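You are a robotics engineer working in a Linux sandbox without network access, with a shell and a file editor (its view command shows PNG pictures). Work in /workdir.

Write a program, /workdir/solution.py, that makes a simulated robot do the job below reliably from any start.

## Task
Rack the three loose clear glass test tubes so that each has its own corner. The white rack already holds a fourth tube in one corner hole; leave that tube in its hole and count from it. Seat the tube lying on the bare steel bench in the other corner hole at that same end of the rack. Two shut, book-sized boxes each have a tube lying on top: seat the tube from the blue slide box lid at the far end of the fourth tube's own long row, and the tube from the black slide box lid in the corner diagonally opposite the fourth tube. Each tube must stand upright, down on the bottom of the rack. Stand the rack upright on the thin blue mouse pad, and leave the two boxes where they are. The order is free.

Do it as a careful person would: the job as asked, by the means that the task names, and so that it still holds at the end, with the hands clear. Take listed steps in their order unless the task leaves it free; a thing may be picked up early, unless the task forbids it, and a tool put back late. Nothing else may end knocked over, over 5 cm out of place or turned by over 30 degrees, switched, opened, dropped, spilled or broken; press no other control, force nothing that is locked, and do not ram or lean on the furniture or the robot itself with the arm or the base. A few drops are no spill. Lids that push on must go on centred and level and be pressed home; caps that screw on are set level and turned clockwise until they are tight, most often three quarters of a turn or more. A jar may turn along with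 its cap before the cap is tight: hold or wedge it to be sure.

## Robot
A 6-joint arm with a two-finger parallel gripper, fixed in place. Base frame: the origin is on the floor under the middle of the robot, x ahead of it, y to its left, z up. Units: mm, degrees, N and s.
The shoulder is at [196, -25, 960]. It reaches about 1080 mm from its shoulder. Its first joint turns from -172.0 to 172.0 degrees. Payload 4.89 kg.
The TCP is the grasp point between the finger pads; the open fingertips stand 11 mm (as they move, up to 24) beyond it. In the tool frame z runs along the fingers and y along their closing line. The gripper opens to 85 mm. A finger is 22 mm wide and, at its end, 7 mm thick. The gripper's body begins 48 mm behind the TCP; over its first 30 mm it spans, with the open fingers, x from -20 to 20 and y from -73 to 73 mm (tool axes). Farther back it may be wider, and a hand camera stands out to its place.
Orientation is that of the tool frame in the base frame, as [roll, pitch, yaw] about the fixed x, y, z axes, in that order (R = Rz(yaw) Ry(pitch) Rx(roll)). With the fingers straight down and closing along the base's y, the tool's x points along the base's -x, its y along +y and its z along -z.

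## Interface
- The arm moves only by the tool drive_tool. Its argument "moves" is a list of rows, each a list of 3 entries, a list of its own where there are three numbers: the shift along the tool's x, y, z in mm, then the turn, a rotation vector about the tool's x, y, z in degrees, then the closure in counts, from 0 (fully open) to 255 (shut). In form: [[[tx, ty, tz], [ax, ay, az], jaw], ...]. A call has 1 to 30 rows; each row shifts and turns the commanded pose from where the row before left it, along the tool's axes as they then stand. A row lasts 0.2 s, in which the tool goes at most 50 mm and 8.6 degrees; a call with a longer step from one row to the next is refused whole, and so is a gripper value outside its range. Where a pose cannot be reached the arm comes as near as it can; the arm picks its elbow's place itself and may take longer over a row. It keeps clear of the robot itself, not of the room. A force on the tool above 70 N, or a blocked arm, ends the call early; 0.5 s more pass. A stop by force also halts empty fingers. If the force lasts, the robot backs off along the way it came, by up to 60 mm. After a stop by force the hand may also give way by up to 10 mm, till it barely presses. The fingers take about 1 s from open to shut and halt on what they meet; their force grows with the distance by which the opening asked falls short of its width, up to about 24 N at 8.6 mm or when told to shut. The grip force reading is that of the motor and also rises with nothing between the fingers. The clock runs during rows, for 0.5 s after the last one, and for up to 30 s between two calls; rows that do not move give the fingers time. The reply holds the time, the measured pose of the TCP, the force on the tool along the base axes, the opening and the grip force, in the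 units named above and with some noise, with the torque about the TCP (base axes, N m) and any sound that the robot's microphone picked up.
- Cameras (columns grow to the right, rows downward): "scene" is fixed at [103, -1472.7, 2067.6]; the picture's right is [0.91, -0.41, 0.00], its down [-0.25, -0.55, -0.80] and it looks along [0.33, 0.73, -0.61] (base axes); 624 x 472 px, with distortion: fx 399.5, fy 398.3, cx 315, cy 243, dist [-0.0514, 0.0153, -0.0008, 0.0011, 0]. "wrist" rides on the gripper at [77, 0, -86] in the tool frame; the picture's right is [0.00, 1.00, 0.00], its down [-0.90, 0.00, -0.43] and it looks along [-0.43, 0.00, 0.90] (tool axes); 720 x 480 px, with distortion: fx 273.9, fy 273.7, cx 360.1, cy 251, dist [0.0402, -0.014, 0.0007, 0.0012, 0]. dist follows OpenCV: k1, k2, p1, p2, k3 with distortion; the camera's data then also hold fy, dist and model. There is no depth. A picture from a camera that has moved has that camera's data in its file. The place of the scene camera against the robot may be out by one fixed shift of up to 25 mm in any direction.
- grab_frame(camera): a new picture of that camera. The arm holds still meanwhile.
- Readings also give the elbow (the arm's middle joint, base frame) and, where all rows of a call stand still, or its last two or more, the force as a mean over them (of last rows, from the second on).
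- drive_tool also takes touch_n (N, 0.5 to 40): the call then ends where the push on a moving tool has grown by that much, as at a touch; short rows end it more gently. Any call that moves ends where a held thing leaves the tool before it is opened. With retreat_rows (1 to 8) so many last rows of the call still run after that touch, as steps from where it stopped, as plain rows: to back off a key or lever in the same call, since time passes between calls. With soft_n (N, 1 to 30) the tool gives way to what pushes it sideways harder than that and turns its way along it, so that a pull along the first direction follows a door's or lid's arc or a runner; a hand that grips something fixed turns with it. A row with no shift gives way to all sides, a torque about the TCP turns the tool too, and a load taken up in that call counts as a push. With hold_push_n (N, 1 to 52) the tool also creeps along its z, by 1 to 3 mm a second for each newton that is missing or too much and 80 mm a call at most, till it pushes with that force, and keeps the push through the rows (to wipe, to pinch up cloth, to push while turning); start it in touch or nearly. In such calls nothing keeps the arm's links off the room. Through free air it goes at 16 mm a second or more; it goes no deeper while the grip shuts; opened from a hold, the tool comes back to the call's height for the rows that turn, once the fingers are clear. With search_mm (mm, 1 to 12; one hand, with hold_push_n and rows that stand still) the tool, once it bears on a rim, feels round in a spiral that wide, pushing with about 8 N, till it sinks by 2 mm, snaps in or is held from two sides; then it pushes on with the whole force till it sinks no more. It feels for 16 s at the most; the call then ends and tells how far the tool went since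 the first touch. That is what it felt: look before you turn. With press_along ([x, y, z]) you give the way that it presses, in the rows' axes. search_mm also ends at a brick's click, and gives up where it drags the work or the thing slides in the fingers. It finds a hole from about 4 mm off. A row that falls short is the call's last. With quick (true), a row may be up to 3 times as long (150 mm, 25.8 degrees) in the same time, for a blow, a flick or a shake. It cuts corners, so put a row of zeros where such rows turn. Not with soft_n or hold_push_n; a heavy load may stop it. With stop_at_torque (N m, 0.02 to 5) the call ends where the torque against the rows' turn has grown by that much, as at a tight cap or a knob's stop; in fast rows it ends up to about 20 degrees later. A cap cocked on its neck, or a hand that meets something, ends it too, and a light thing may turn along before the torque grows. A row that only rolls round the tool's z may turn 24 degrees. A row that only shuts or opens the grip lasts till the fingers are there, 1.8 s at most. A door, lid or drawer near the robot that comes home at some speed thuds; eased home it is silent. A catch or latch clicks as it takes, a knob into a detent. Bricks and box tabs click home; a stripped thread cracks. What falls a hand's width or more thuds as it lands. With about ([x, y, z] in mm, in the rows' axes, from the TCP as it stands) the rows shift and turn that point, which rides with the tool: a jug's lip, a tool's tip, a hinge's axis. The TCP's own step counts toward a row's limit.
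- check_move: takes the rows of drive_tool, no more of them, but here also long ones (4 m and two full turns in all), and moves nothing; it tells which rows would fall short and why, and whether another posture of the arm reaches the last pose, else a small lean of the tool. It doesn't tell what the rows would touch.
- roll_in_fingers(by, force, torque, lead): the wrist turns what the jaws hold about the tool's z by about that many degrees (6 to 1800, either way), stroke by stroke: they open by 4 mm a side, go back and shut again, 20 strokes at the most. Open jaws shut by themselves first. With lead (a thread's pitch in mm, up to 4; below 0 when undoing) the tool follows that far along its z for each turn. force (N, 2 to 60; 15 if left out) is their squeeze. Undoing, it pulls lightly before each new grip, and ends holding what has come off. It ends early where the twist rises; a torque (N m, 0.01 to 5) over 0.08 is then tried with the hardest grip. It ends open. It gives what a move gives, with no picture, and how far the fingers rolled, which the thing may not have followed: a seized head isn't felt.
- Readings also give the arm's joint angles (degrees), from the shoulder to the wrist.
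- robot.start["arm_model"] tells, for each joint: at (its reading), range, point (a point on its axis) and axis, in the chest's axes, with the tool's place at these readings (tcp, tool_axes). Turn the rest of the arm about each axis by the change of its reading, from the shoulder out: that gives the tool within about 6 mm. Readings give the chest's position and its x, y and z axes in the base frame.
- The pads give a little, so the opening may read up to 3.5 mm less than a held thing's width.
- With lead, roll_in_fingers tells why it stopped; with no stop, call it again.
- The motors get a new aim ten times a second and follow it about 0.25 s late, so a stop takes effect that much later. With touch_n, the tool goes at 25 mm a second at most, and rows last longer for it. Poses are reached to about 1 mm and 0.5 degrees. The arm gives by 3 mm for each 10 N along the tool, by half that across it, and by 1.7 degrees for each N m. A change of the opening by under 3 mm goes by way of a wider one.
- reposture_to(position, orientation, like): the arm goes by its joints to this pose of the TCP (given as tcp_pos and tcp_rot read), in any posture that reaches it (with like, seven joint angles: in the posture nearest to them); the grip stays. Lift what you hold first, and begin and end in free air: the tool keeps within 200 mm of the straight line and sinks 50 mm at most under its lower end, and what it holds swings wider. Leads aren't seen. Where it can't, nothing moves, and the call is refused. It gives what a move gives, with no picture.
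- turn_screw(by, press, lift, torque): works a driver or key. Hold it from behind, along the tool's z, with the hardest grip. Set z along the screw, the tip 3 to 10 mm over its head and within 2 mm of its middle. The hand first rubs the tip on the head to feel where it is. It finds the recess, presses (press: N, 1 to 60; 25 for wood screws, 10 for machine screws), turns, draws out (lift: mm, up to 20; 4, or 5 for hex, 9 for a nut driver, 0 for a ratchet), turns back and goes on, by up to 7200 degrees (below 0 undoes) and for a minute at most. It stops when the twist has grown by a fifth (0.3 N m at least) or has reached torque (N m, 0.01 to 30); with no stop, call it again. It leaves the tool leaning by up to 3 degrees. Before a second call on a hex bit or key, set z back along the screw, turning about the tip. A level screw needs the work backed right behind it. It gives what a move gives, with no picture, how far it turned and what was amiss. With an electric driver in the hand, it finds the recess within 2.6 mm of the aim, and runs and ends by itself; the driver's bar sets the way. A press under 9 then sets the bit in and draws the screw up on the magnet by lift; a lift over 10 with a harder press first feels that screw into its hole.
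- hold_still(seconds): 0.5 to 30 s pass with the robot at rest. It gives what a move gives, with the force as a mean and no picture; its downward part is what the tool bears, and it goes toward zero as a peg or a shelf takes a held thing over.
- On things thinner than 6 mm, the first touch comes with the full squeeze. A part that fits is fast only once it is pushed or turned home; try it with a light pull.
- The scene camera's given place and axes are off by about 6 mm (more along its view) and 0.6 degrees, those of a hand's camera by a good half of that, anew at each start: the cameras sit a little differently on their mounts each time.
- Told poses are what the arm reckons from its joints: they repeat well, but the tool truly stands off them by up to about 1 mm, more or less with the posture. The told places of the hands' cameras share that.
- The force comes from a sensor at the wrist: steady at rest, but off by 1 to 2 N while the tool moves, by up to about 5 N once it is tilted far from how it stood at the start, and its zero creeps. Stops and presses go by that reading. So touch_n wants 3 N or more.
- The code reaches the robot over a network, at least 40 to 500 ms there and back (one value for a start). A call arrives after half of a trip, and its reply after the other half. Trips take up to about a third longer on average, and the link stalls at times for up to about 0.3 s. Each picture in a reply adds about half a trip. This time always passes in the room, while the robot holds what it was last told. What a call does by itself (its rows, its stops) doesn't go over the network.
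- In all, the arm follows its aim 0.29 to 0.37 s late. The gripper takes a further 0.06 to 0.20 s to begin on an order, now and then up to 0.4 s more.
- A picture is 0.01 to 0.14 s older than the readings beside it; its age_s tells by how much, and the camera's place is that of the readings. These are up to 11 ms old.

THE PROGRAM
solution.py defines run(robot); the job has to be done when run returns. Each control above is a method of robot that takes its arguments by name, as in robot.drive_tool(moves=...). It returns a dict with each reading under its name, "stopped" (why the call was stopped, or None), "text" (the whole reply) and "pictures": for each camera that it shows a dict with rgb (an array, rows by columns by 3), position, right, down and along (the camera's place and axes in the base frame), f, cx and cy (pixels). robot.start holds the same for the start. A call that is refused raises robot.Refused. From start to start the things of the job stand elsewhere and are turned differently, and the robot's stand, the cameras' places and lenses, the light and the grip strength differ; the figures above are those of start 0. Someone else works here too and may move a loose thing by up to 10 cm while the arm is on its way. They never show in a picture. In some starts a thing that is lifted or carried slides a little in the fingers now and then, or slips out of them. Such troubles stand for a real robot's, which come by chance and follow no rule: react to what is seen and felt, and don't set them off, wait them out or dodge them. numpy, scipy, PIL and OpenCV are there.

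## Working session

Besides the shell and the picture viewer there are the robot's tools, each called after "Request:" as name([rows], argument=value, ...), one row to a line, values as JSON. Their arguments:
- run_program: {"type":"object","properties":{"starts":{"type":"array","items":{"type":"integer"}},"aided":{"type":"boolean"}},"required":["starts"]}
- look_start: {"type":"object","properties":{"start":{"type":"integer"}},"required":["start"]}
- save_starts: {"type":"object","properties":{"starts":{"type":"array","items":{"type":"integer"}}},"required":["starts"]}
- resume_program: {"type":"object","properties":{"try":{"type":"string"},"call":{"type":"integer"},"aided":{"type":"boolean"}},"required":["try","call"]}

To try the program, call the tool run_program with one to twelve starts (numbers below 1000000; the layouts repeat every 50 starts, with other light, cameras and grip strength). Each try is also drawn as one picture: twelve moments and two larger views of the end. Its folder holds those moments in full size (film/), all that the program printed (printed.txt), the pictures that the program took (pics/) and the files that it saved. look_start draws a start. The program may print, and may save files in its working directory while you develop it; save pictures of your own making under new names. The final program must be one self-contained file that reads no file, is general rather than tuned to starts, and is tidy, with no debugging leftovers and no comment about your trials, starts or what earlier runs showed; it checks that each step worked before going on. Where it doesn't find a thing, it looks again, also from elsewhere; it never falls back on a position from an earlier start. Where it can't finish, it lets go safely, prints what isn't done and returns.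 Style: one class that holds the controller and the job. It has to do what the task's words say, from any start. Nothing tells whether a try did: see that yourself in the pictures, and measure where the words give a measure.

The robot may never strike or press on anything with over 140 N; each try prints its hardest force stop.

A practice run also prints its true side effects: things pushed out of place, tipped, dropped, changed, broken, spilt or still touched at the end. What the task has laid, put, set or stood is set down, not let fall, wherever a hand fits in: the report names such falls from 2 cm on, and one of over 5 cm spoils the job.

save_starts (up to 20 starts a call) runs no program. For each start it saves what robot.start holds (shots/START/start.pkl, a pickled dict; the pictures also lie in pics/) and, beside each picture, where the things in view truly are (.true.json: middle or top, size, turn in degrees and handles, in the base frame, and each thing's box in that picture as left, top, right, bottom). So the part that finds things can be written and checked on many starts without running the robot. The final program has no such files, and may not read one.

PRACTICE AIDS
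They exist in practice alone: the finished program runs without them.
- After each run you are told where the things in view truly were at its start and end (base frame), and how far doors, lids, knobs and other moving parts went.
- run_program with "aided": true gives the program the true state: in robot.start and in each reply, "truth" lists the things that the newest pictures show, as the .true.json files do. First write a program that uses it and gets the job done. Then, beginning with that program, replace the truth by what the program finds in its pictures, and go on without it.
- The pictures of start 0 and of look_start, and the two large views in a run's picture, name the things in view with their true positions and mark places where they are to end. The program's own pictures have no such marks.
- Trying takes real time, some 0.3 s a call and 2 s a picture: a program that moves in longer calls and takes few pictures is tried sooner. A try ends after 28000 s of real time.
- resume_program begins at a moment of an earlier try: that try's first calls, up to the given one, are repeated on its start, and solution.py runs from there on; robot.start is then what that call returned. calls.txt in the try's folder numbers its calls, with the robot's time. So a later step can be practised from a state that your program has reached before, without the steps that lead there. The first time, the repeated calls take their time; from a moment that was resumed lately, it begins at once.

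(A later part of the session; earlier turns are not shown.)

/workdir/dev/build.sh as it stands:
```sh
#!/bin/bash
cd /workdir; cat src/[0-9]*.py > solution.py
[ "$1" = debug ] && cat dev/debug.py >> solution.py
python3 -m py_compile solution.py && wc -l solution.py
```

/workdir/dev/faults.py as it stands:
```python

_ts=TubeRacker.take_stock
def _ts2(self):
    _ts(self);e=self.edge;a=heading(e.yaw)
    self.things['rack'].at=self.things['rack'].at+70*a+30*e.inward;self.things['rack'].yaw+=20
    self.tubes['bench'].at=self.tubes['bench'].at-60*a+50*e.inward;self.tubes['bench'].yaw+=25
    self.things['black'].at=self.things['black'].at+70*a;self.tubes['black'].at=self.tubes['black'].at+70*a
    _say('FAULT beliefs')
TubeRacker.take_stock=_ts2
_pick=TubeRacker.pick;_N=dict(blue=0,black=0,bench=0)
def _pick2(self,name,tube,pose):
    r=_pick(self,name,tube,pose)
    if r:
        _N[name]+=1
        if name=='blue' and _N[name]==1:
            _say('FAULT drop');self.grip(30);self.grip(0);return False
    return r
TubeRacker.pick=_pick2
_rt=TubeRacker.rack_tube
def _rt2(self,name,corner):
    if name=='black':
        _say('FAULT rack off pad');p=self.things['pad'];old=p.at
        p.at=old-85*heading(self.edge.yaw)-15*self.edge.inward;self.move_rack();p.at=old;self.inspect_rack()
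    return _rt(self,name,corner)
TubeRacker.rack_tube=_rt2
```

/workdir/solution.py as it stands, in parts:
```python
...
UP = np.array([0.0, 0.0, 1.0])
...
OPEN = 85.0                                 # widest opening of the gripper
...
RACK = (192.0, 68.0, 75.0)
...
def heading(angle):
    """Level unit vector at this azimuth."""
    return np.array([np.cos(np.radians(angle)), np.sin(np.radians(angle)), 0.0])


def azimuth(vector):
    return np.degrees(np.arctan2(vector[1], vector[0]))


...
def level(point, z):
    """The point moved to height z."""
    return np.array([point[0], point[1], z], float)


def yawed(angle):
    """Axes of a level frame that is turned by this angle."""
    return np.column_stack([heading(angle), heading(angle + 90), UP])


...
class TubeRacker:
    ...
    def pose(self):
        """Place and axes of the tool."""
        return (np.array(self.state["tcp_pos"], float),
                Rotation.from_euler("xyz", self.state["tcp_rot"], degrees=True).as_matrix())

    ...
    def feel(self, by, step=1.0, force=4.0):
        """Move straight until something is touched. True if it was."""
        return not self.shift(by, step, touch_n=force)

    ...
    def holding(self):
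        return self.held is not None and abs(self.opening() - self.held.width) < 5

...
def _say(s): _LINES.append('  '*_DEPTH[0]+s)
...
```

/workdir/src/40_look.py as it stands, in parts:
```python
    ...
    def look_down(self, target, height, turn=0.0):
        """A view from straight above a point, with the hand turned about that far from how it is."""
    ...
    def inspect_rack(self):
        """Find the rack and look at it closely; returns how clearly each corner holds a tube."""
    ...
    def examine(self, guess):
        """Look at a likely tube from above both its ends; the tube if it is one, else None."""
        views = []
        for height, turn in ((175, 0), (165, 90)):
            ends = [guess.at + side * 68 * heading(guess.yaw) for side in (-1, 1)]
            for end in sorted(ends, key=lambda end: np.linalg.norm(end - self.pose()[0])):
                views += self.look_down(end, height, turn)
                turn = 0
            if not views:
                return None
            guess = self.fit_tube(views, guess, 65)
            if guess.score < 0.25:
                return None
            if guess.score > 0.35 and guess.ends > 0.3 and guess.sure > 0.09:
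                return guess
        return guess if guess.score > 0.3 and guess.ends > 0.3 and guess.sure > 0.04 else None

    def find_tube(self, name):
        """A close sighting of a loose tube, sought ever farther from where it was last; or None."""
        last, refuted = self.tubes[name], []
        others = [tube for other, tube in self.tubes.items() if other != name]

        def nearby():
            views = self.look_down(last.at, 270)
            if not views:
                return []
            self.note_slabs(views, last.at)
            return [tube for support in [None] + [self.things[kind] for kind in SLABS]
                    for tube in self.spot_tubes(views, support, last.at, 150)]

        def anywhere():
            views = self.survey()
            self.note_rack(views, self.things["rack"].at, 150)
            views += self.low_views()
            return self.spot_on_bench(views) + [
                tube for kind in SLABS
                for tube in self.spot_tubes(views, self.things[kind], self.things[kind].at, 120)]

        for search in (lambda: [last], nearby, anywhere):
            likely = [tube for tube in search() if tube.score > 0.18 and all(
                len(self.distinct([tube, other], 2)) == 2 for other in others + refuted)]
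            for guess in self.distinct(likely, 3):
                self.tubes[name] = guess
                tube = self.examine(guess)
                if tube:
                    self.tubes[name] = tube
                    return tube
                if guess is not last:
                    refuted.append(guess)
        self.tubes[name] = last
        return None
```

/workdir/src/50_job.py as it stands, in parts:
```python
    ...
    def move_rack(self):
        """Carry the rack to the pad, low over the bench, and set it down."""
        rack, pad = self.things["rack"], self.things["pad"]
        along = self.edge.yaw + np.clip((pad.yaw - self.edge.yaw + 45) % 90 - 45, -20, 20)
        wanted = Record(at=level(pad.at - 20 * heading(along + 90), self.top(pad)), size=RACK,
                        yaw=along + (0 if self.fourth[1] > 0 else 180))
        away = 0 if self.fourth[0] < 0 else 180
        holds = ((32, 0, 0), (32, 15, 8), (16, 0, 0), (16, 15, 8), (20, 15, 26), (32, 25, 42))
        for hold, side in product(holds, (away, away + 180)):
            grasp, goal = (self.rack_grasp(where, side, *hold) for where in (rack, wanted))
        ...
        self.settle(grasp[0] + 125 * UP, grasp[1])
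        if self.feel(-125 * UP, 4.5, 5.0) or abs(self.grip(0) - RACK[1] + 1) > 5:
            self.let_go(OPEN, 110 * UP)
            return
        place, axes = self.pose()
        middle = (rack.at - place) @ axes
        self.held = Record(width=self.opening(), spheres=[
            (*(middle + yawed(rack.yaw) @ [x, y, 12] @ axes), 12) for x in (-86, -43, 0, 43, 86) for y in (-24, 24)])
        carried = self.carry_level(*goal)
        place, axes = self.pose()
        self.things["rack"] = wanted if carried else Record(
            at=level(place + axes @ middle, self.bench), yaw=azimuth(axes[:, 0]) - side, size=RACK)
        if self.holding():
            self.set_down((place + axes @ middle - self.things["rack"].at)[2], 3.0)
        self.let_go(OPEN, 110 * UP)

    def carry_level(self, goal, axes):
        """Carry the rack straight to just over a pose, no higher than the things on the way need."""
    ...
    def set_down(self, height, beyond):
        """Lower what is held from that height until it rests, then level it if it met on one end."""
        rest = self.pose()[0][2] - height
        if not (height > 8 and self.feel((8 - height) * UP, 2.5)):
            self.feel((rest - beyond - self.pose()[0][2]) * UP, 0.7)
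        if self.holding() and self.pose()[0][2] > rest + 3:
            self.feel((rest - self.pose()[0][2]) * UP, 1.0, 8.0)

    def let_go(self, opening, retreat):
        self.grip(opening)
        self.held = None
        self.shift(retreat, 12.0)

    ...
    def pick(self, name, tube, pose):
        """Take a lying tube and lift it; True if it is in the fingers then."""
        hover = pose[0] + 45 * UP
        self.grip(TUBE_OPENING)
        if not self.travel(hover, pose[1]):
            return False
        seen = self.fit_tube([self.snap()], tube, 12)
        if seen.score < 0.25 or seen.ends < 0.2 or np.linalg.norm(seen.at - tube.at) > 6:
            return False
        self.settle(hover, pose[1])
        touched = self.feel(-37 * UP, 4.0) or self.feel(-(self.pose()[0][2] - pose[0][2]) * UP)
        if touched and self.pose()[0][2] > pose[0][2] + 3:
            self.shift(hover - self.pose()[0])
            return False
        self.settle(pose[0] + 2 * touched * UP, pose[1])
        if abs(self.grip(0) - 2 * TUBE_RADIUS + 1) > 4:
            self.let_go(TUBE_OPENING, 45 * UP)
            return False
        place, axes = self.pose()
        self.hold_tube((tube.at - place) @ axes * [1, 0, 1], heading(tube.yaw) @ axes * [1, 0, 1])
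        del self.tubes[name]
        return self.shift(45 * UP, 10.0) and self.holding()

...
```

```bash
cd /workdir; grep -c "1.00,8.00" runs/01[023]_start*/trace.txt runs/009*/trace.txt | grep -v ":0"; python3 - <<'E'
def sub(f,a,b):
    s=open(f).read();assert s.count(a)==1,(f,a,s.count(a));open(f,'w').write(s.replace(a,b))
J='src/50_job.py';K='src/40_look.py'
sub(J,'''        carried = self.carry_level(*goal)
        place, axes = self.pose()
        self.things["rack"] = wanted if carried else Record(
            at=level(place + axes @ middle, self.bench), yaw=azimuth(axes[:, 0]) - side, size=RACK)
        if self.holding():
            self.set_down((place + axes @ middle - self.things["rack"].at)[2], 3.0)
        self.let_go(OPEN, 110 * UP)
''','''        for stand, pose in ((wanted, goal), (rack, grasp)):
            if self.holding() and self.carry_level(*pose) and self.set_down((self.pose()[0] - pose[0])[2], 3.0):
                self.things["rack"] = stand
                break
        else:
            place, axes = self.pose()
            foot = place + axes @ middle
            self.things["rack"] = Record(at=level(foot, self.bench), yaw=azimuth(axes[:, 0]) - side, size=RACK)
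            if self.holding():
                self.set_down(foot[2] - self.bench, 3.0)
        self.let_go(OPEN, 110 * UP)
''')
sub(J,'''"""Carry the rack to the pad, low over the bench, and set it down."""''','''"""Carry the rack to the pad and set it down; if it does not come to rest there, put it back."""''')
sub(J,'''        """Lower what is held from that height until it rests, then level it if it met on one end."""''','''        """Lower what is held from that height, levelling it if it meets on one end. True if it got down."""''')
sub(J,'''            self.feel((rest - self.pose()[0][2]) * UP, 1.0, 8.0)
''','''            self.feel((rest - self.pose()[0][2]) * UP, 1.0, 8.0)
        return self.pose()[0][2] < rest + 8
''')
sub(J,'''        if seen.score < 0.25 or seen.ends < 0.2 or np.linalg.norm(seen.at - tube.at) > 6:
''','''        if seen.score < 0.22 or seen.ends < 0.18 or (np.abs((seen.at - tube.at) @ yawed(tube.yaw)) > [9, 4, 1]).any():
''')
sub(K,'''            if guess.score < 0.25:''','''            if guess.score < 0.2:''')
sub(K,'guess.score > 0.3 and guess.ends > 0.3 and guess.sure > 0.04','guess.score > 0.28 and guess.ends > 0.28 and guess.sure > 0.04')
sub(K,'''        last, refuted = self.tubes[name], []
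''','''        last = self.tubes[name]
''')
sub(K,'''        def nearby():
            views = self.look_down(last.at, 270)
''','''        def nearby(height=270, turn=0):
            views = self.look_down(last.at, height, turn)
''')
sub(K,'''(lambda: [last], nearby, anywhere):''','''(lambda: [last], nearby, anywhere, lambda: nearby(220, 90), anywhere):''')
sub(K,'for other in others + refuted)]','for other in others)]')
sub(K,'''                if guess is not last:
                    refuted.append(guess)
''','')
sub('dev/faults.py',"p.at=old-85*heading(self.edge.yaw)-15*self.edge.inward;self.move_rack();p.at=old;self.inspect_rack()",
"p.at=old-85*heading(self.edge.yaw)-15*self.edge.inward;self.move_rack();p.at=old;self.inspect_rack()\n        _say('FAULT again');p=self.things['pad'];old=p.at;p.at=old+70*heading(self.edge.yaw)-15*self.edge.inward;self.move_rack();p.at=old;self.inspect_rack()")
E
dev/build.sh debug; cat dev/faults.py >> solution.py
```

```text
runs/010_start1/trace.txt:1
runs/010_start8/trace.txt:1
runs/012_start13/trace.txt:1
runs/013_start28/trace.txt:1
1398 solution.py
```

Request:
run_program(starts=[13,19,27], aided=true)

```text
start 13: the program ran to its end; ended at 1289 s after 523 calls; force stops 0; side effects: none; picture: runs/016_start13/film.png
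truly, at the start (base frame, mm): test tube middle [639.0, -377.0, 858.0], turned -151.0 degrees; rack top [379.0, -708.0, 854.0], turned 56.0 degrees; tube stand middle [1433.0, 130.0, 1210.0], turned -160.0 degrees; test tube middle [883.0, -222.0, 893.0], turned 174.0 degrees; test tube middle [264.0, -803.0, 893.0], turned 66.0 degrees; rack top [463.0, -583.0, 854.0], turned 56.0 degrees; test tube rack middle [434.0, -655.0, 887.0], turned 56.0 degrees; mouse pad middle [734.0, -512.0, 851.0], turned -130.0 degrees; test tube middle [408.0, -732.0, 929.0], turned -56.0 degrees
truly, at the end (base frame, mm): test tube middle [752.0, -507.0, 934.0], turned -17.0 degrees; rack top [760.0, -499.0, 862.0], turned 81.0 degrees; tube stand middle [1433.0, 130.0, 1210.0], turned -160.0 degrees; test tube middle [810.0, -366.0, 962.0], turned -24.0 degrees; rack top [814.0, -358.0, 890.0], turned 81.0 degrees; test tube middle [417.0, -662.0, 858.0], turned 170.0 degrees; rack top [783.0, -352.0, 886.0], turned 81.0 degrees; test tube rack middle [782.0, -433.0, 909.0], turned 81.0 degrees; mouse pad middle [735.0, -512.0, 851.0], turned -130.0 degrees; slide box lid middle [269.0, -834.0, 881.0], turned -45.0 degrees; slide box middle [269.0, -834.0, 864.0], turned -45.0 degrees
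truly, parts that move: monitor power button slides from 0 (shut) to 1 (open) mm: -0 at the start, -0 to -0 on the way, -0 at the end; monitor brighter button slides from 0 (shut) to 1 (open) mm: -0 at the start, -0 to -0 on the way, -0 at the end; monitor menu button slides from 0 (shut) to 1 (open) mm: -0 at the start, -0 to -0 on the way, -0 at the end; monitor auto adjust button slides from 0 (shut) to 1 (open) mm: -0 at the start, -0 to -0 on the way, -0 at the end; monitor dimmer button slides from 0 (shut) to 1 (open) mm: -0 at the start, -0 to -0 on the way, -0 at the end; monitor screen turns from -5 (shut) to 21 (open) degrees: 9 at the start, 9 to 9 on the way, 9 at the end; dial turns from 0 (shut) to 355 (open) degrees: 0 at the start, 0 to 0 on the way, 0 at the end
solution.py:1391: RuntimeWarning: invalid value encountered in arcsin
  _say(f'view{v.n} call{_CALLS[0]} held err(tool) {_f(R.T@(t["centre"]-c))} tilt {t["tilt"]} yaw {t["yaw"]} want {np.degrees(np.arcsin((R@self.held.axis)[2])):.1f}')
Stopped: the rack could not be turned to the front
Not done: the rack is not on the pad; the black tube is not in its corner

start 19: the program ran to its end; ended at 858 s after 344 calls; force stops 0; side effects: none; picture: runs/016_start19/film.png
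truly, at the start (base frame, mm): test tube middle [567.0, -305.0, 858.0], turned 42.0 degrees; rack top [465.0, -643.0, 854.0], turned 171.0 degrees; tube stand middle [1561.0, 140.0, 1210.0], turned -135.0 degrees; test tube middle [818.0, -252.0, 893.0], turned 119.0 degrees; rack top [320.0, -588.0, 854.0], turned 171.0 degrees; test tube middle [240.0, -764.0, 892.0], turned 63.0 degrees; rack top [316.0, -620.0, 854.0], turned 171.0 degrees; test tube rack middle [393.0, -616.0, 887.0], turned 171.0 degrees; mouse pad middle [740.0, -431.0, 851.0], turned 141.0 degrees; test tube middle [474.0, -607.0, 929.0], turned 59.0 degrees; slide box lid middle [269.0, -764.0, 881.0], turned -45.0 degrees; slide box middle [269.0, -764.0, 864.0], turned -45.0 degrees
truly, at the end (base frame, mm): test tube middle [661.0, -464.0, 931.0], turned 98.0 degrees; rack top [664.0, -470.0, 857.0], turned 51.0 degrees; tube stand middle [1561.0, 140.0, 1210.0], turned -135.0 degrees; test tube middle [788.0, -373.0, 932.0], turned -29.0 degrees; rack top [783.0, -373.0, 857.0], turned 51.0 degrees; test tube middle [759.0, -350.0, 932.0], turned 22.0 degrees; rack top [758.0, -353.0, 857.0], turned 51.0 degrees; test tube rack middle [723.0, -421.0, 890.0], turned 51.0 degrees; mouse pad middle [740.0, -431.0, 851.0], turned 141.0 degrees; test tube middle [694.0, -492.0, 932.0], turned -3.0 degrees
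truly, parts that move: monitor screen turns from -5 (shut) to 21 (open) degrees: 9 at the start, 9 to 9 on the way, 9 at the end; monitor brighter button slides from 0 (shut) to 1 (open) mm: -0 at the start, -0 to -0 on the way, -0 at the end; monitor dimmer button slides from 0 (shut) to 1 (open) mm: -0 at the start, -0 to -0 on the way, -0 at the end; monitor auto adjust button slides from 0 (shut) to 1 (open) mm: -0 at the start, -0 to -0 on the way, -0 at the end; monitor power button slides from 0 (shut) to 1 (open) mm: -0 at the start, -0 to -0 on the way, -0 at the end; monitor menu button slides from 0 (shut) to 1 (open) mm: -0 at the start, -0 to -0 on the way, -0 at the end; lift clamp knob turns from 0 (shut) to 90 (open) degrees: 0 at the start, 0 to 0 on the way, 0 at the end; dial turns from 0 (shut) to 355 (open) degrees: 0 at the start, 0 to 0 on the way, 0 at the end
Done: the rack is on the pad, a tube in each corner.

start 27: the program ran to its end; ended at 691 s after 336 calls; force stops 0; side effects: none; picture: runs/016_start27/film.png
truly, at the start (base frame, mm): test tube middle [605.0, -348.0, 858.0], turned 61.0 degrees; rack top [455.0, -723.0, 854.0], turned 102.0 degrees; tube stand middle [1551.0, 29.0, 1210.0], turned -152.0 degrees; test tube middle [901.0, -247.0, 893.0], turned -172.0 degrees; rack top [456.0, -569.0, 854.0], turned 102.0 degrees; test tube middle [260.0, -807.0, 893.0], turned 58.0 degrees; rack top [424.0, -576.0, 854.0], turned 102.0 degrees; test tube rack middle [456.0, -646.0, 887.0], turned 102.0 degrees; mouse pad middle [734.0, -512.0, 851.0], turned -130.0 degrees; test tube middle [492.0, -719.0, 929.0], turned -10.0 degrees
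truly, at the end (base frame, mm): test tube middle [655.0, -540.0, 931.0], turned 127.0 degrees; rack top [658.0, -546.0, 857.0], turned 49.0 degrees; tube stand middle [1551.0, 29.0, 1210.0], turned -152.0 degrees; test tube middle [782.0, -457.0, 932.0], turned -100.0 degrees; rack top [780.0, -452.0, 857.0], turned 49.0 degrees; test tube middle [751.0, -428.0, 932.0], turned 145.0 degrees; rack top [756.0, -431.0, 857.0], turned 49.0 degrees; test tube rack middle [719.0, -499.0, 890.0], turned 49.0 degrees; mouse pad middle [734.0, -512.0, 851.0], turned -130.0 degrees; test tube middle [687.0, -569.0, 932.0], turned -1.0 degrees
truly, parts that move: monitor power button slides from 0 (shut) to 1 (open) mm: -0 at the start, -0 to -0 on the way, -0 at the end; monitor menu button slides from 0 (shut) to 1 (open) mm: -0 at the start, -0 to -0 on the way, -0 at the end; monitor screen turns from -5 (shut) to 21 (open) degrees: 9 at the start, 9 to 9 on the way, 9 at the end; monitor auto adjust button slides from 0 (shut) to 1 (open) mm: -0 at the start, -0 to -0 on the way, -0 at the end; monitor dimmer button slides from 0 (shut) to 1 (open) mm: -0 at the start, -0 to -0 on the way, -0 at the end; monitor brighter button slides from 0 (shut) to 1 (open) mm: -0 at the start, -0 to -0 on the way, -0 at the end; lift clamp knob turns from 0 (shut) to 90 (open) degrees: 0 at the start, 0 to 0 on the way, 0 at the end; sample lift slides from 0 (shut) to 35 (open) mm: -0 at the start, -0 to -0 on the way, -0 at the end
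Done: the rack is on the pad, a tube in each corner.
```

```bash
cd /workdir && cat dev/build.sh && wc -l src/*.py && cat src/50_job.py
```

```text
#!/bin/bash
cd /workdir; cat src/[0-9]*.py > solution.py
[ "$1" = debug ] && cat dev/debug.py >> solution.py
python3 -m py_compile solution.py && wc -l solution.py
   81 src/00_head.py
  219 src/10_arm.py
  138 src/20_cam.py
  143 src/30_slab.py
  174 src/32_tube.py
   13 src/34_held.py
  195 src/40_look.py
  370 src/50_job.py
 1333 total

    # ------------------------------------------------------------------ the rack

    def within_roll(self, place_for, angle, tilt):
        """The pose for a hand azimuth, turned by up to 7 degrees if the last joint needs it; or None."""
        for slip in (0, 2.5, -2.5, 5, -5, 7, -7):
            axes = hand(angle + slip, tilt)
            if self.inverse(place_for(axes), axes) is not None:
                return place_for(axes), axes
            if self.inverse(place_for(axes), axes, spare_roll=10) is None:
                break
        return None

    def rack_on_pad(self):
        rack = self.things["rack"]
        feet = [rack.at + yawed(rack.yaw)[:, :2] @ (np.array(corner) * RACK[:2] / 2) for corner in CORNERS]
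        return self.covers(self.things["pad"], np.array(feet), 5).all()

    def rack_faces_front(self):
        """Whether the fourth tube is in the rack's far row, out of the hand's way."""
        return self.fourth[1] * heading(self.things["rack"].yaw + 90) @ self.edge.inward > 0.85

    def rack_grasp(self, rack, side, depth, tilt, ahead):
        """Pose in which the pads take a rack across its width, depth below its top and ahead of its middle."""
        place = rack.at + (RACK[2] - depth + fingertip(RACK[1])) * UP + ahead * heading(rack.yaw + side)
        return self.within_roll(lambda _: place, rack.yaw + side, tilt)

    def move_rack(self):
        """Carry the rack to the pad and set it down; if it does not come to rest there, put it back."""
        rack, pad = self.things["rack"], self.things["pad"]
        along = self.edge.yaw + np.clip((pad.yaw - self.edge.yaw + 45) % 90 - 45, -20, 20)
        wanted = Record(at=level(pad.at - 20 * heading(along + 90), self.top(pad)), size=RACK,
                        yaw=along + (0 if self.fourth[1] > 0 else 180))
        away = 0 if self.fourth[0] < 0 else 180
        holds = ((32, 0, 0), (32, 15, 8), (16, 0, 0), (16, 15, 8), (20, 15, 26), (32, 25, 42))
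        for hold, side in product(holds, (away, away + 180)):
            grasp, goal = (self.rack_grasp(where, side, *hold) for where in (rack, wanted))
            if grasp and goal and all(self.room_at(grasp[0] + rise * UP, grasp[1], OPEN, ["rack"]) > -3
                                      for rise in (0, 30, 60, 90)):
                break
        else:
            return
        self.grip(OPEN)
        if not self.travel(grasp[0] + 125 * UP, grasp[1]):
            return
        seen = self.note_rack([self.snap()], rack.at, 130)
        if seen is None or np.linalg.norm(seen.at - rack.at) > 4 or abs(seen.yaw - rack.yaw) > 4:
            return
        self.settle(grasp[0] + 125 * UP, grasp[1])
        if self.feel(-125 * UP, 4.5, 5.0) or abs(self.grip(0) - RACK[1] + 1) > 5:
            self.let_go(OPEN, 110 * UP)
            return
        place, axes = self.pose()
        middle = (rack.at - place) @ axes
        self.held = Record(width=self.opening(), spheres=[
            (*(middle + yawed(rack.yaw) @ [x, y, 12] @ axes), 12) for x in (-86, -43, 0, 43, 86) for y in (-24, 24)])
        for stand, pose in ((wanted, goal), (rack, grasp)):
            if self.holding() and self.carry_level(*pose) and self.set_down((self.pose()[0] - pose[0])[2], 3.0):
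                self.things["rack"] = stand
                break
        else:
            place, axes = self.pose()
            foot = place + axes @ middle
            self.things["rack"] = Record(at=level(foot, self.bench), yaw=azimuth(axes[:, 0]) - side, size=RACK)
            if self.holding():
                self.set_down(foot[2] - self.bench, 3.0)
        self.let_go(OPEN, 110 * UP)

    def carry_level(self, goal, axes):
        """Carry the rack straight to just over a pose, no higher than the things on the way need."""
        place, start = self.pose()
        first, last = self.joints(), self.inverse(goal, axes)
        turn = last[0] - first[0] - last[5] + first[5]
        turn += wrap(azimuth(axes[:, 0]) - azimuth(start[:, 0]) - turn)
        blocks = [block for name, block in self.obstacles(False).items() if name not in ["rack", *CORNERS]]
        for lift in (45, 65, 90):
            path = [(level(place + share * (goal - place), place[2] + lift),
                     yawed(np.clip(1.4 * share - 0.2, 0, 1) * turn) @ start) for share in np.linspace(0, 1, 22)]
            solved = [self.inverse(*pose, spare_roll=2) for pose in path]
            if all(joints is not None and self.gap(self.body(joints, RACK[1]), blocks) > 5 for joints in solved):
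                return self.shift(lift * UP, 8.0) and self.drive(path, (20.0, 7.0)) and self.holding()
        return False

    def set_down(self, height, beyond):
        """Lower what is held from that height, levelling it if it meets on one end. True if it got down."""
        rest = self.pose()[0][2] - height
        if not (height > 8 and self.feel((8 - height) * UP, 2.5)):
            self.feel((rest - beyond - self.pose()[0][2]) * UP, 0.7)
        if self.holding() and self.pose()[0][2] > rest + 3:
            self.feel((rest - self.pose()[0][2]) * UP, 1.0, 8.0)
        return self.pose()[0][2] < rest + 8

    def let_go(self, opening, retreat):
        self.grip(opening)
        self.held = None
        self.shift(retreat, 12.0)

    def place_rack(self):
        """See to it that the rack stands on the pad and, until it is full, faces the front."""
        while self.rack_moves_left and not (
                self.rack_on_pad() and (self.rack_faces_front() or len(self.filled) == len(CORNERS))):
            self.rack_moves_left -= 1
            self.move_rack()
            self.inspect_rack()

    # ------------------------------------------------------------------ the tubes

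    def grasp_pose(self, tube, angle, tilt, along):
        """Pose in which the pads take a lying tube, along mm from its middle towards its mouth."""
        cos, sin = np.cos(np.radians(tilt)), abs(np.sin(np.radians(tilt)))
        depth = fingertip(2 * TUBE_RADIUS) + (FINGER_HALF * sin + 1.5 - TUBE_RADIUS) / cos
        point = tube.at + along * heading(tube.yaw)
        return self.within_roll(lambda axes: point - depth * axes[:, 2], angle, tilt)

    def can_reach_down(self, tube, pose, name):
        """Whether the open hand can come down to a pose at a lying tube and go up again."""
        under = [kind for kind, thing in self.things.items() if self.top(thing) < tube.at[2]]
        return pose is not None and all(
            self.room_at(pose[0] + rise * UP, pose[1], TUBE_OPENING, ["bench", name + " tube", *under]) > 4
            for rise in (0, 20, 45))

    def racking_grasp(self, name, tube):
        """A grasp near the mouth, with the foot in the camera's view, to stand the tube up from; or None."""
        place, axes = self.view.pose
        for tilt, along in product((15, 22, 32), (46, 40, 34, 28)):
            pose = self.grasp_pose(tube, tube.yaw + 180, tilt, along)
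            if self.can_reach_down(tube, pose, name):
                foot = (tube.at - TUBE_HALF * heading(tube.yaw) - pose[0]) @ pose[1]
                if self.project(self.view, place + axes @ foot)[1] > 18:
                    return pose
        return None

    def pick(self, name, tube, pose):
        """Take a lying tube and lift it; True if it is in the fingers then."""
        hover = pose[0] + 45 * UP
        self.grip(TUBE_OPENING)
        if not self.travel(hover, pose[1]):
            return False
        seen = self.fit_tube([self.snap()], tube, 12)
        if seen.score < 0.22 or seen.ends < 0.18 or (np.abs((seen.at - tube.at) @ yawed(tube.yaw)) > [9, 4, 1]).any():
            return False
        self.settle(hover, pose[1])
        touched = self.feel(-37 * UP, 4.0) or self.feel(-(self.pose()[0][2] - pose[0][2]) * UP)
        if touched and self.pose()[0][2] > pose[0][2] + 3:
            self.shift(hover - self.pose()[0])
            return False
        self.settle(pose[0] + 2 * touched * UP, pose[1])
        if abs(self.grip(0) - 2 * TUBE_RADIUS + 1) > 4:
            self.let_go(TUBE_OPENING, 45 * UP)
            return False
        place, axes = self.pose()
        self.hold_tube((tube.at - place) @ axes * [1, 0, 1], heading(tube.yaw) @ axes * [1, 0, 1])
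        del self.tubes[name]
        return self.shift(45 * UP, 10.0) and self.holding()

    def hold_tube(self, middle, direction):
        """Note a tube's middle and its direction (foot to mouth) in the tool frame."""
        axis = direction / np.linalg.norm(direction)
        spheres = [(*(middle + along * axis), TUBE_RADIUS) for along in np.linspace(-67, 67, 9)]
        self.held = Record(width=self.opening(), middle=middle, axis=axis, spheres=spheres)

    def lay_down(self, name):
        """Lay the held tube on free bench, turned so that a racking grasp reaches it."""
        blocks = [block for kind, block in self.obstacles().items() if kind != "bench"] + [self.things["pad"]]
        side = heading(self.edge.yaw)
        home = self.edge.at + side * ((self.vacated - self.edge.at) @ side) + 135 * self.edge.inward
        pitch = np.degrees(np.arctan2(self.held.axis[2], self.held.axis[0]))
        tilt, reverse = (pitch + 90) % 180 - 90, 180 * (abs(pitch) > 90)
        for aside, turn in product((0, 40, -40, 80, -80, 130, -130, 200, -200, 300, -300),
                                   (35, -35, 60, -60, 90, -90)):
            tube = Record(at=level(home + aside * side, self.bench + TUBE_RADIUS), score=1.0,
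                          yaw=self.edge.yaw - 90 + turn)
            spheres = np.array([(*(tube.at + along * heading(tube.yaw)), 8) for along in range(-67, 68, 19)])
            axes = hand(tube.yaw + reverse, tilt)
            place = tube.at - axes @ self.held.middle
            if (self.gap(spheres, blocks) > 25 and self.can_reach_down(tube, (place, axes), name)
                    and self.racking_grasp(name, tube) and self.route(place + 40 * UP, axes)):
                if self.travel(place + 40 * UP, axes) and self.holding():
                    self.set_down(40, 2.0)
                    self.shift(0.8 * UP)
                    self.let_go(TUBE_OPENING, 50 * UP)
                    self.tubes[name] = tube
                return

    def bring_nearer(self, name, tube):
        """Take a tube in any way that reaches it and lay it down where it is handier."""
        choices = product((0, 10, -10, 20, -20, 30), (0, 25, -25, 48, -48), (tube.yaw, tube.yaw + 180))
        for tilt, along, angle in sorted(choices, key=lambda choice: abs(choice[0]) + 0.35 * abs(choice[1])):
            pose = self.grasp_pose(tube, angle, tilt, along)
            if self.can_reach_down(tube, pose, name):
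                if self.pick(name, tube, pose):
                    self.lay_down(name)
                return

    def front(self):
        """Azimuth from the rack to the side from which it is filled."""
        return self.things["rack"].yaw - 90 * self.fourth[1]

    def sight_rack(self):
        """Look at the rack past the held tube; True if it can be filled where it stands."""
        for height in (235, 235, 260):
            before, axes = self.things["rack"], hand(self.front(), -25)
            eye = before.at + (RACK[2] + height) * UP + 0.45 * height * heading(self.front())
            if not (self.rack_faces_front() and self.travel(eye - axes @ CAMERA, axes) and self.holding()):
                return False
            seen = self.note_rack([self.snap()], before.at, 130)
            if seen and np.linalg.norm(seen.at - before.at) < 20 and abs(seen.yaw - before.yaw) < 15:
                return True
            if not self.rack_on_pad():
                break
        return False

    def stand_over(self, point, height):
        """Hold the tube upright with its foot that high over a point; True if it is held there."""
        axis = self.held.axis
        axes = hand(self.front(), -np.degrees(np.arctan2(axis[0], axis[2])) % 180 - 180)
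        place = point + height * UP - axes @ (self.held.middle - TUBE_HALF * axis)
        if not self.travel(place, axes):
            return False
        self.settle(place, axes)
        return self.holding()

    def gauge_tube(self):
        """Find how the tube now sits in the fingers, where it may have slid and swung. True if found.

        The camera looks along the plane in which it swings, so a light touch of its foot on the
        middle of the rack's top has to tell the height, and the pictures then tell the rest.
        """
        held, rack, out = self.held, self.things["rack"], heading(self.front())
        if not self.stand_over(rack.at + RACK[2] * UP, 40):
            return False
        touched = self.feel(-33 * UP, 3.0) or self.feel(-26 * UP, 0.7)
        place, axes = self.pose()
        views = [self.snap() for rise in (34, 14) if self.holding() and self.shift(rise * UP, 12.0)]
        if not (touched and self.holding() and views):
            return False
        expected = level(place + axes @ (held.middle - (TUBE_HALF - TUBE_RADIUS) * held.axis),
                         self.top(rack) + TUBE_RADIUS)
        along, aside = (values.reshape(-1, 1) for values in
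                        np.meshgrid(np.arange(-36, 16, 0.2), np.arange(-2, 2.1, 0.4)))
        centres = (expected + along * out + aside * np.cross(UP, out) - place) @ axes
        clear = np.mean([self.foot_outline(view, centres, held.axis) for view in views], 0)
        centre = centres[clear.argmax()] * [1, 0, 1]
        pivot = held.middle + (FINGER_HALF - held.middle[0]) / held.axis[0] * held.axis
        if clear.max() < 0.12:
            return False
        axis = (pivot - centre) / np.linalg.norm(pivot - centre)
        self.hold_tube(centre + (TUBE_HALF - TUBE_RADIUS) * axis, axis)
        self.gauged = (along[clear.argmax()], aside[clear.argmax()], clear.max())
        return True

    def seat(self, corner):
        """Stand the held tube in a corner hole, down on the rack's floor, and let go of it."""
        for nudge in (0, 0, 2.5, -2.5, 0, 4.5, -4.5):
            if not (self.holding() and self.sight_rack()):
                return
            out = heading(self.front())
            if not (self.gauge_tube() and self.stand_over(self.hole(self.things["rack"], corner) + nudge * out, 12)):
                continue
            hover = self.pose()[0][2]
            floor = hover - 12 - RACK[2] + RACK_FLOOR
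            if not (self.feel(-7 * UP, 2.5) or self.feel(-15 * UP, 1.0, 6.0) or self.feel(-55 * UP, 2.0, 6.0)):
                self.feel(-14 * UP, 0.7)
            if not self.holding() or abs(self.pose()[0][2] - floor) < 3.5:
                self.shift(0.7 * UP)
                self.let_go(TUBE_OPENING - 6, 55 * out + 20 * UP)
                return
            self.shift((hover + 15 - self.pose()[0][2]) * UP, 8.0)

    def rack_tube(self, name, corner):
        """Get one loose tube into its corner, and see it standing there."""
        for _ in range(8):
            self.place_rack()
            if not self.rack_faces_front():
                raise RuntimeError("the rack could not be turned to the front")
            self.grip(OPEN)
            tube = self.find_tube(name)
            if tube is None:
                return
            pose = self.racking_grasp(name, tube)
            if pose is None:
                self.bring_nearer(name, tube)
            elif self.pick(name, tube, pose):
                self.seat(corner)
            if self.holding():
                self.lay_down(name)
            if self.holding():
                raise RuntimeError(f"no place to lay the {name} tube down")
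            if name not in self.tubes:
                place, axes = self.pose()
                last_held = place + axes @ self.held.middle if self.held else self.hole(self.things["rack"], corner)
                self.let_go(OPEN, 10 * UP)
                self.filled.append(corner)
                if self.inspect_rack()[corner] > STANDING:
                    return
                self.filled.remove(corner)
                self.tubes[name] = Record(at=level(last_held, self.bench + TUBE_RADIUS), yaw=0.0, score=0.0)

    # ------------------------------------------------------------------ the job

    def take_stock(self):
        """Find everything that the job needs."""
        place, axes = self.pose()
        self.drive([(level(place, max(place[2], self.bench + 340)), axes)])
        views = self.survey()
        self.note_rack(views, (self.things["blue"].at + self.things["black"].at) / 2, 520)
        self.calibrate(views)
        for kind in SLABS:
            self.note_slabs(views, self.things[kind].at)
        views += self.low_views()
        on_bench = self.spot_on_bench(views)
        for kind in ("blue", "black"):
            box = self.things[kind]
            on_lid = [tube for tube in self.spot_tubes(views, box, box.at, 100) if tube.score > 0.26]
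            if not on_lid:
                close = self.look_down(box.at, 280)
                self.note_slabs(close, box.at)
                box = self.things[kind]
                on_lid = [tube for tube in self.spot_tubes(close, box, box.at, 110) if tube.score > 0.2]
            beside = [tube for tube in on_bench[:2] if on_bench[1].score > 0.3]
            if on_lid or not beside:
                self.tubes[kind] = (on_lid or [Record(at=level(box.at, self.top(box)), yaw=0.0, score=0.0)])[0]
            else:
                self.tubes[kind] = min(beside, key=lambda tube: np.linalg.norm(tube.at - box.at))
                on_bench = [tube for tube in on_bench if tube is not self.tubes[kind]]
        self.tubes["bench"] = on_bench[0]
        clear = self.inspect_rack()
        self.fourth = max(clear, key=clear.get)
        if clear[self.fourth] < STANDING:
            raise RuntimeError("no tube was seen in the rack")
        self.filled, self.vacated = [self.fourth], self.things["rack"].at

    def plan(self):
        """Each loose tube with its corner, in an order in which no seated tube is in the hand's way."""
        end, row = self.fourth
        return {"bench": (end, -row), "blue": (-end, row), "black": (-end, -row)}

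    def withdraw(self):
        """Put down whatever is still held and take the hand well clear."""
        if self.holding():
            self.feel(-(self.pose()[0][2] - self.bench) * UP, 2.0)
            self.let_go(OPEN, 80 * UP)
        place, axes = self.pose()
        if not (self.edge and self.travel(*self.overview_pose(self.bearing(place), 600))):
            self.drive([(level(place, max(place[2], self.bench + 300)), axes)])

    def undone(self):
        """The parts of the job that were not seen to be done."""
        if not self.filled:
            return ["the rack is not on the pad", "no tube is seated"]
        return ["the rack is not on the pad"] * (not self.rack_on_pad()) + [
            f"the {name} tube is not in its corner" for name, corner in {"fourth": self.fourth, **self.plan()}.items()
            if corner not in self.filled]

    def run(self):
        try:
            self.take_stock()
            for name, corner in self.plan().items():
                self.rack_tube(name, corner)
            self.place_rack()
            self.filled = [corner for corner, clear in self.inspect_rack().items() if clear > STANDING]
        except (RuntimeError, self.robot.Refused) as trouble:
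            print("Stopped:", trouble)
        self.withdraw()
        undone = self.undone()
        print("Not done: " + "; ".join(undone) if undone else "Done: the rack is on the pad, a tube in each corner.")


def run(robot):
    TubeRacker(robot).run()
```

```bash
cd /workdir && grep -n "FAULT" runs/016_start13/trace.txt; wc runs/016_start13/trace.txt; cat dev/faults.py
```

```text
15:FAULT beliefs
122:  FAULT drop
169:FAULT rack off pad
185:FAULT again
  376  3388 28195 runs/016_start13/trace.txt

_ts=TubeRacker.take_stock
def _ts2(self):
    _ts(self);e=self.edge;a=heading(e.yaw)
    self.things['rack'].at=self.things['rack'].at+70*a+30*e.inward;self.things['rack'].yaw+=20
    self.tubes['bench'].at=self.tubes['bench'].at-60*a+50*e.inward;self.tubes['bench'].yaw+=25
    self.things['black'].at=self.things['black'].at+70*a;self.tubes['black'].at=self.tubes['black'].at+70*a
    _say('FAULT beliefs')
TubeRacker.take_stock=_ts2
_pick=TubeRacker.pick;_N=dict(blue=0,black=0,bench=0)
def _pick2(self,name,tube,pose):
    r=_pick(self,name,tube,pose)
    if r:
        _N[name]+=1
        if name=='blue' and _N[name]==1:
            _say('FAULT drop');self.grip(30);self.grip(0);return False
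    return r
TubeRacker.pick=_pick2
_rt=TubeRacker.rack_tube
def _rt2(self,name,corner):
    if name=='black':
        _say('FAULT rack off pad');p=self.things['pad'];old=p.at
        p.at=old-85*heading(self.edge.yaw)-15*self.edge.inward;self.move_rack();p.at=old;self.inspect_rack()
        _say('FAULT again');p=self.things['pad'];old=p.at;p.at=old+70*heading(self.edge.yaw)-15*self.edge.inward;self.move_rack();p.at=old;self.inspect_rack()
    return _rt(self,name,corner)
TubeRacker.rack_tube=_rt2
```

```bash
cd /workdir && sed -n 165,260p runs/016_start13/trace.txt | cut -c1-220
```

```text
    note_rack((view45),[ 719.3 -499.9  851.9],130) -> {at=[ 719.5 -500.1  851.9] yaw=409.21 score=0.89}
    standing_tubes(view45,{at=[ 719.5 -500.1  851.9] yaw=409.21 score=0.89}) -> [0.58 0.54 0.57 0.18]
  < inspect_rack {(-1, -1):0.58,(-1, 1):0.54,(1, -1):0.57,(1, 1):0.18}
< rack_tube None
FAULT rack off pad
> move_rack() t=621.0
  grip(85.00) 85.10 p=[669.7, -516.6, 1069.1] F=[0.9, -0.7, -1.0] w=85.1
  note_rack((view46),[ 719.5 -500.1  851.9],130) -> {at=[ 720.  -499.7  851.9] yaw=409.32 score=0.95}
  feel([  -0.   -0. -125.],4.50,5.00) False p=[738.3, -480.1, 924.5] F=[0.5, -0.3, 0.0] w=85.1
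  grip(0) 67.50 p=[738.2, -480.0, 924.9] F=[1.0, 0.3, 2.8] w=67.5
  STOP stopped in row 20: the held thing left the tool call249 w=0.0 
  carry_level([ 786.  -409.5  923.6],R(az50 t15)) -> False
  grip(85.00) 84.80 p=[775.5, -425.4, 973.0] F=[0.8, -0.1, -0.6] w=84.8
< move_rack None
> inspect_rack() t=656.4
  note_rack((view47),[ 757.7 -445.7  848.9],130) -> {at=[ 752.4 -441.2  851.9] yaw=55.04 score=0.62}
  standing_tubes(view47,{at=[ 752.4 -441.2  851.9] yaw=55.04 score=0.62}) -> [0.4  0.26 0.32 0.22]
  standing_tubes(view48,{at=[ 752.4 -441.2  851.9] yaw=55.04 score=0.62}) -> [0.4  0.32 0.27 0.26]
  standing_tubes(view49,{at=[ 752.4 -441.2  851.9] yaw=55.04 score=0.62}) -> [0.4  0.33 0.27 0.27]
< inspect_rack {(-1, -1):0.40,(-1, 1):0.33,(1, -1):0.32,(1, 1):0.27}
FAULT again
> move_rack() t=680.9
  grip(85.00) 84.80 p=[743.7, -372.1, 1038.8] F=[-1.0, -1.4, -0.6] w=84.8
  note_rack((view50),[ 752.4 -441.2  851.9],130) -> {at=[ 750.3 -446.7  848.9] yaw=54.52 score=0.56}
< move_rack None
> inspect_rack() t=694.3
  note_rack((view51),[ 750.3 -446.7  848.9],130) -> {at=[ 752.9 -441.1  851.9] yaw=55.01 score=0.65}
  standing_tubes(view51,{at=[ 752.9 -441.1  851.9] yaw=55.01 score=0.65}) -> [0.37 0.24 0.29 0.25]
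  standing_tubes(view52,{at=[ 752.9 -441.1  851.9] yaw=55.01 score=0.65}) -> [0.39 0.33 0.31 0.26]
  standing_tubes(view53,{at=[ 752.9 -441.1  851.9] yaw=55.01 score=0.65}) -> [0.39 0.31 0.23 0.28]
< inspect_rack {(-1, -1):0.39,(-1, 1):0.33,(1, -1):0.31,(1, 1):0.28}
> rack_tube(black,(1,1)) t=712.9
  > move_rack() t=712.9
    grip(85.00) 84.80 p=[693.4, -393.5, 1038.4] F=[-0.7, -0.8, -1.0] w=84.8
    note_rack((view54),[ 752.9 -441.1  851.9],130) -> {at=[ 767.5 -421.1  851.9] yaw=55.08 score=0.60}
  < move_rack None
  > inspect_rack() t=721.8
    note_rack((view55),[ 767.5 -421.1  851.9],130) -> {at=[ 751.8 -442.3  851.9] yaw=55.25 score=0.65}
    standing_tubes(view55,{at=[ 751.8 -442.3  851.9] yaw=55.25 score=0.65}) -> [0.38 0.25 0.5  0.54]
    standing_tubes(view56,{at=[ 751.8 -442.3  851.9] yaw=55.25 score=0.65}) -> [0.37 0.28 0.3  0.27]
    standing_tubes(view57,{at=[ 751.8 -442.3  851.9] yaw=55.25 score=0.65}) -> [0.42 0.29 0.22 0.26]
  < inspect_rack {(-1, -1):0.42,(-1, 1):0.29,(1, -1):0.50,(1, 1):0.54}
  > move_rack() t=740.5
    grip(85.00) 84.80 p=[691.4, -394.6, 1039.2] F=[-0.3, -0.2, -1.6] w=84.8
    note_rack((view58),[ 751.8 -442.3  851.9],130) -> {at=[ 767.7 -421.   851.9] yaw=54.91 score=0.61}
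  < move_rack None
  > inspect_rack() t=749.3
    note_rack((view59),[ 767.7 -421.   851.9],130) -> {at=[ 751.7 -442.4  851.9] yaw=55.26 score=0.64}
    standing_tubes(view59,{at=[ 751.7 -442.4  851.9] yaw=55.26 score=0.64}) -> [0.41 0.26 0.49 0.53]
    standing_tubes(view60,{at=[ 751.7 -442.4  851.9] yaw=55.26 score=0.64}) -> [0.38 0.24 0.31 0.25]
    standing_tubes(view61,{at=[ 751.7 -442.4  851.9] yaw=55.26 score=0.64}) -> [0.41 0.29 0.24 0.27]
  < inspect_rack {(-1, -1):0.41,(-1, 1):0.29,(1, -1):0.49,(1, 1):0.53}
  > move_rack() t=768.0
    grip(85.00) 84.80 p=[691.3, -394.9, 1038.9] F=[-0.9, -0.8, -1.2] w=84.8
    note_rack((view62),[ 751.7 -442.4  851.9],130) -> {at=[ 767.5 -421.3  851.9] yaw=55.02 score=0.60}
  < move_rack None
  > inspect_rack() t=776.8
    note_rack((view63),[ 767.5 -421.3  851.9],130) -> {at=[ 751.8 -442.5  851.9] yaw=55.33 score=0.65}
    standing_tubes(view63,{at=[ 751.8 -442.5  851.9] yaw=55.33 score=0.65}) -> [0.38 0.27 0.49 0.52]
    standing_tubes(view64,{at=[ 751.8 -442.5  851.9] yaw=55.33 score=0.65}) -> [0.39 0.27 0.31 0.23]
    standing_tubes(view65,{at=[ 751.8 -442.5  851.9] yaw=55.33 score=0.65}) -> [0.41 0.3  0.23 0.27]
  < inspect_rack {(-1, -1):0.41,(-1, 1):0.30,(1, -1):0.49,(1, 1):0.52}
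  > move_rack() t=795.5
    grip(85.00) 84.80 p=[691.4, -394.5, 1038.8] F=[-0.3, -1.2, -1.1] w=84.8
    note_rack((view66),[ 751.8 -442.5  851.9],130) -> {at=[ 767.7 -421.2  851.9] yaw=54.71 score=0.60}
  < move_rack None
  > inspect_rack() t=804.6
    note_rack((view67),[ 767.7 -421.2  851.9],130) -> {at=[ 752.  -442.6  851.9] yaw=55.07 score=0.67}
    standing_tubes(view67,{at=[ 752.  -442.6  851.9] yaw=55.07 score=0.67}) -> [0.39 0.26 0.49 0.54]
    standing_tubes(view68,{at=[ 752.  -442.6  851.9] yaw=55.07 score=0.67}) -> [0.41 0.28 0.29 0.23]
    standing_tubes(view69,{at=[ 752.  -442.6  851.9] yaw=55.07 score=0.67}) -> [0.4  0.31 0.24 0.27]
  < inspect_rack {(-1, -1):0.41,(-1, 1):0.31,(1, -1):0.49,(1, 1):0.54}
  > move_rack() t=823.5
    grip(85.00) 84.80 p=[691.4, -395.3, 1038.7] F=[-0.3, -0.9, -1.1] w=84.8
    note_rack((view70),[ 752.  -442.6  851.9],130) -> {at=[ 767.8 -421.3  851.9] yaw=54.75 score=0.60}
  < move_rack None
  > inspect_rack() t=832.5
    note_rack((view71),[ 767.8 -421.3  851.9],130) -> {at=[ 751.7 -442.7  851.9] yaw=55.30 score=0.65}
    standing_tubes(view71,{at=[ 751.7 -442.7  851.9] yaw=55.30 score=0.65}) -> [0.38 0.24 0.51 0.56]
    standing_tubes(view72,{at=[ 751.7 -442.7  851.9] yaw=55.30 score=0.65}) -> [0.37 0.28 0.3  0.24]
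    standing_tubes(view73,{at=[ 751.7 -442.7  851.9] yaw=55.30 score=0.65}) -> [0.41 0.29 0.23 0.26]
  < inspect_rack {(-1, -1):0.41,(-1, 1):0.29,(1, -1):0.51,(1, 1):0.56}
  grip(85.00) 84.80 p=[691.4, -395.0, 1039.0] F=[-0.3, -0.5, -1.4] w=84.8
  > find_tube(black) t=853.6
    > examine({at=[ 212.9 -859.6  890.9] yaw=66.00 score=0.42}) t=853.6
      fit_tube((view74,view75),{at=[ 212.9 -859.6  890.9] yaw=66.00 score=0.42},65) -> {at=[ 205.4 -883.9  890.9] yaw=-119.48 score=0.11 ends=0.16 sure=0.01}
    < examine None
    > examine({at=[ 260.  -812.7  890.9] yaw=66.00 score=0.68}) t=871.2
      fit_tube((view77,view78),{at=[ 260.  -812.7  890.9] yaw=66.00 score=0.68},65) -> {at=[ 264.7 -802.3  890.9] yaw=65.88 score=0.62 ends=0.53 sure=0.23}
    < examine {at=[ 264.7 -802.3  890.9] yaw=65.88 score=0.62 ends=0.53 sure=0.23}
  < find_tube {at=[ 264.7 -802.3  890.9] yaw=65.88 score=0.62 ends=0.53 sure=0.23}
  racking_grasp(black,{at=[ 264.7 -802.3  890.9] yaw=65.88 score=0.62 ends=0.53 sure=0.23}) -> ([ 283.2 -760.9  910.8],R(az-114 t15))
  > pick(black,{at=[ 264.7 -802.3  890.9] yaw=65.88 score=0.62 ends=0.53 sure=0.23},([ 283.2 -760.9  910.8],R(az-114 t15))) t=882.7
    grip(34.00) 34.70 p=[265.6, -703.7, 962.5] F=[-0.7, -0.7, -1.3] w=34.7
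    fit_tube((view79),{at=[ 264.7 -802.3  890.9] yaw=65.88 score=0.62 ends=0.53 sure=0.23},12) -> {at=[ 264.9 -801.5  890.9] yaw=66.28 score=0.72 ends=0.63 sure=0.32}
    feel([ -0.  -0. -37.],4.00) False p=[282.6, -761.6, 918.0] F=[-0.5, -0.7, -0.2] w=34.7
```

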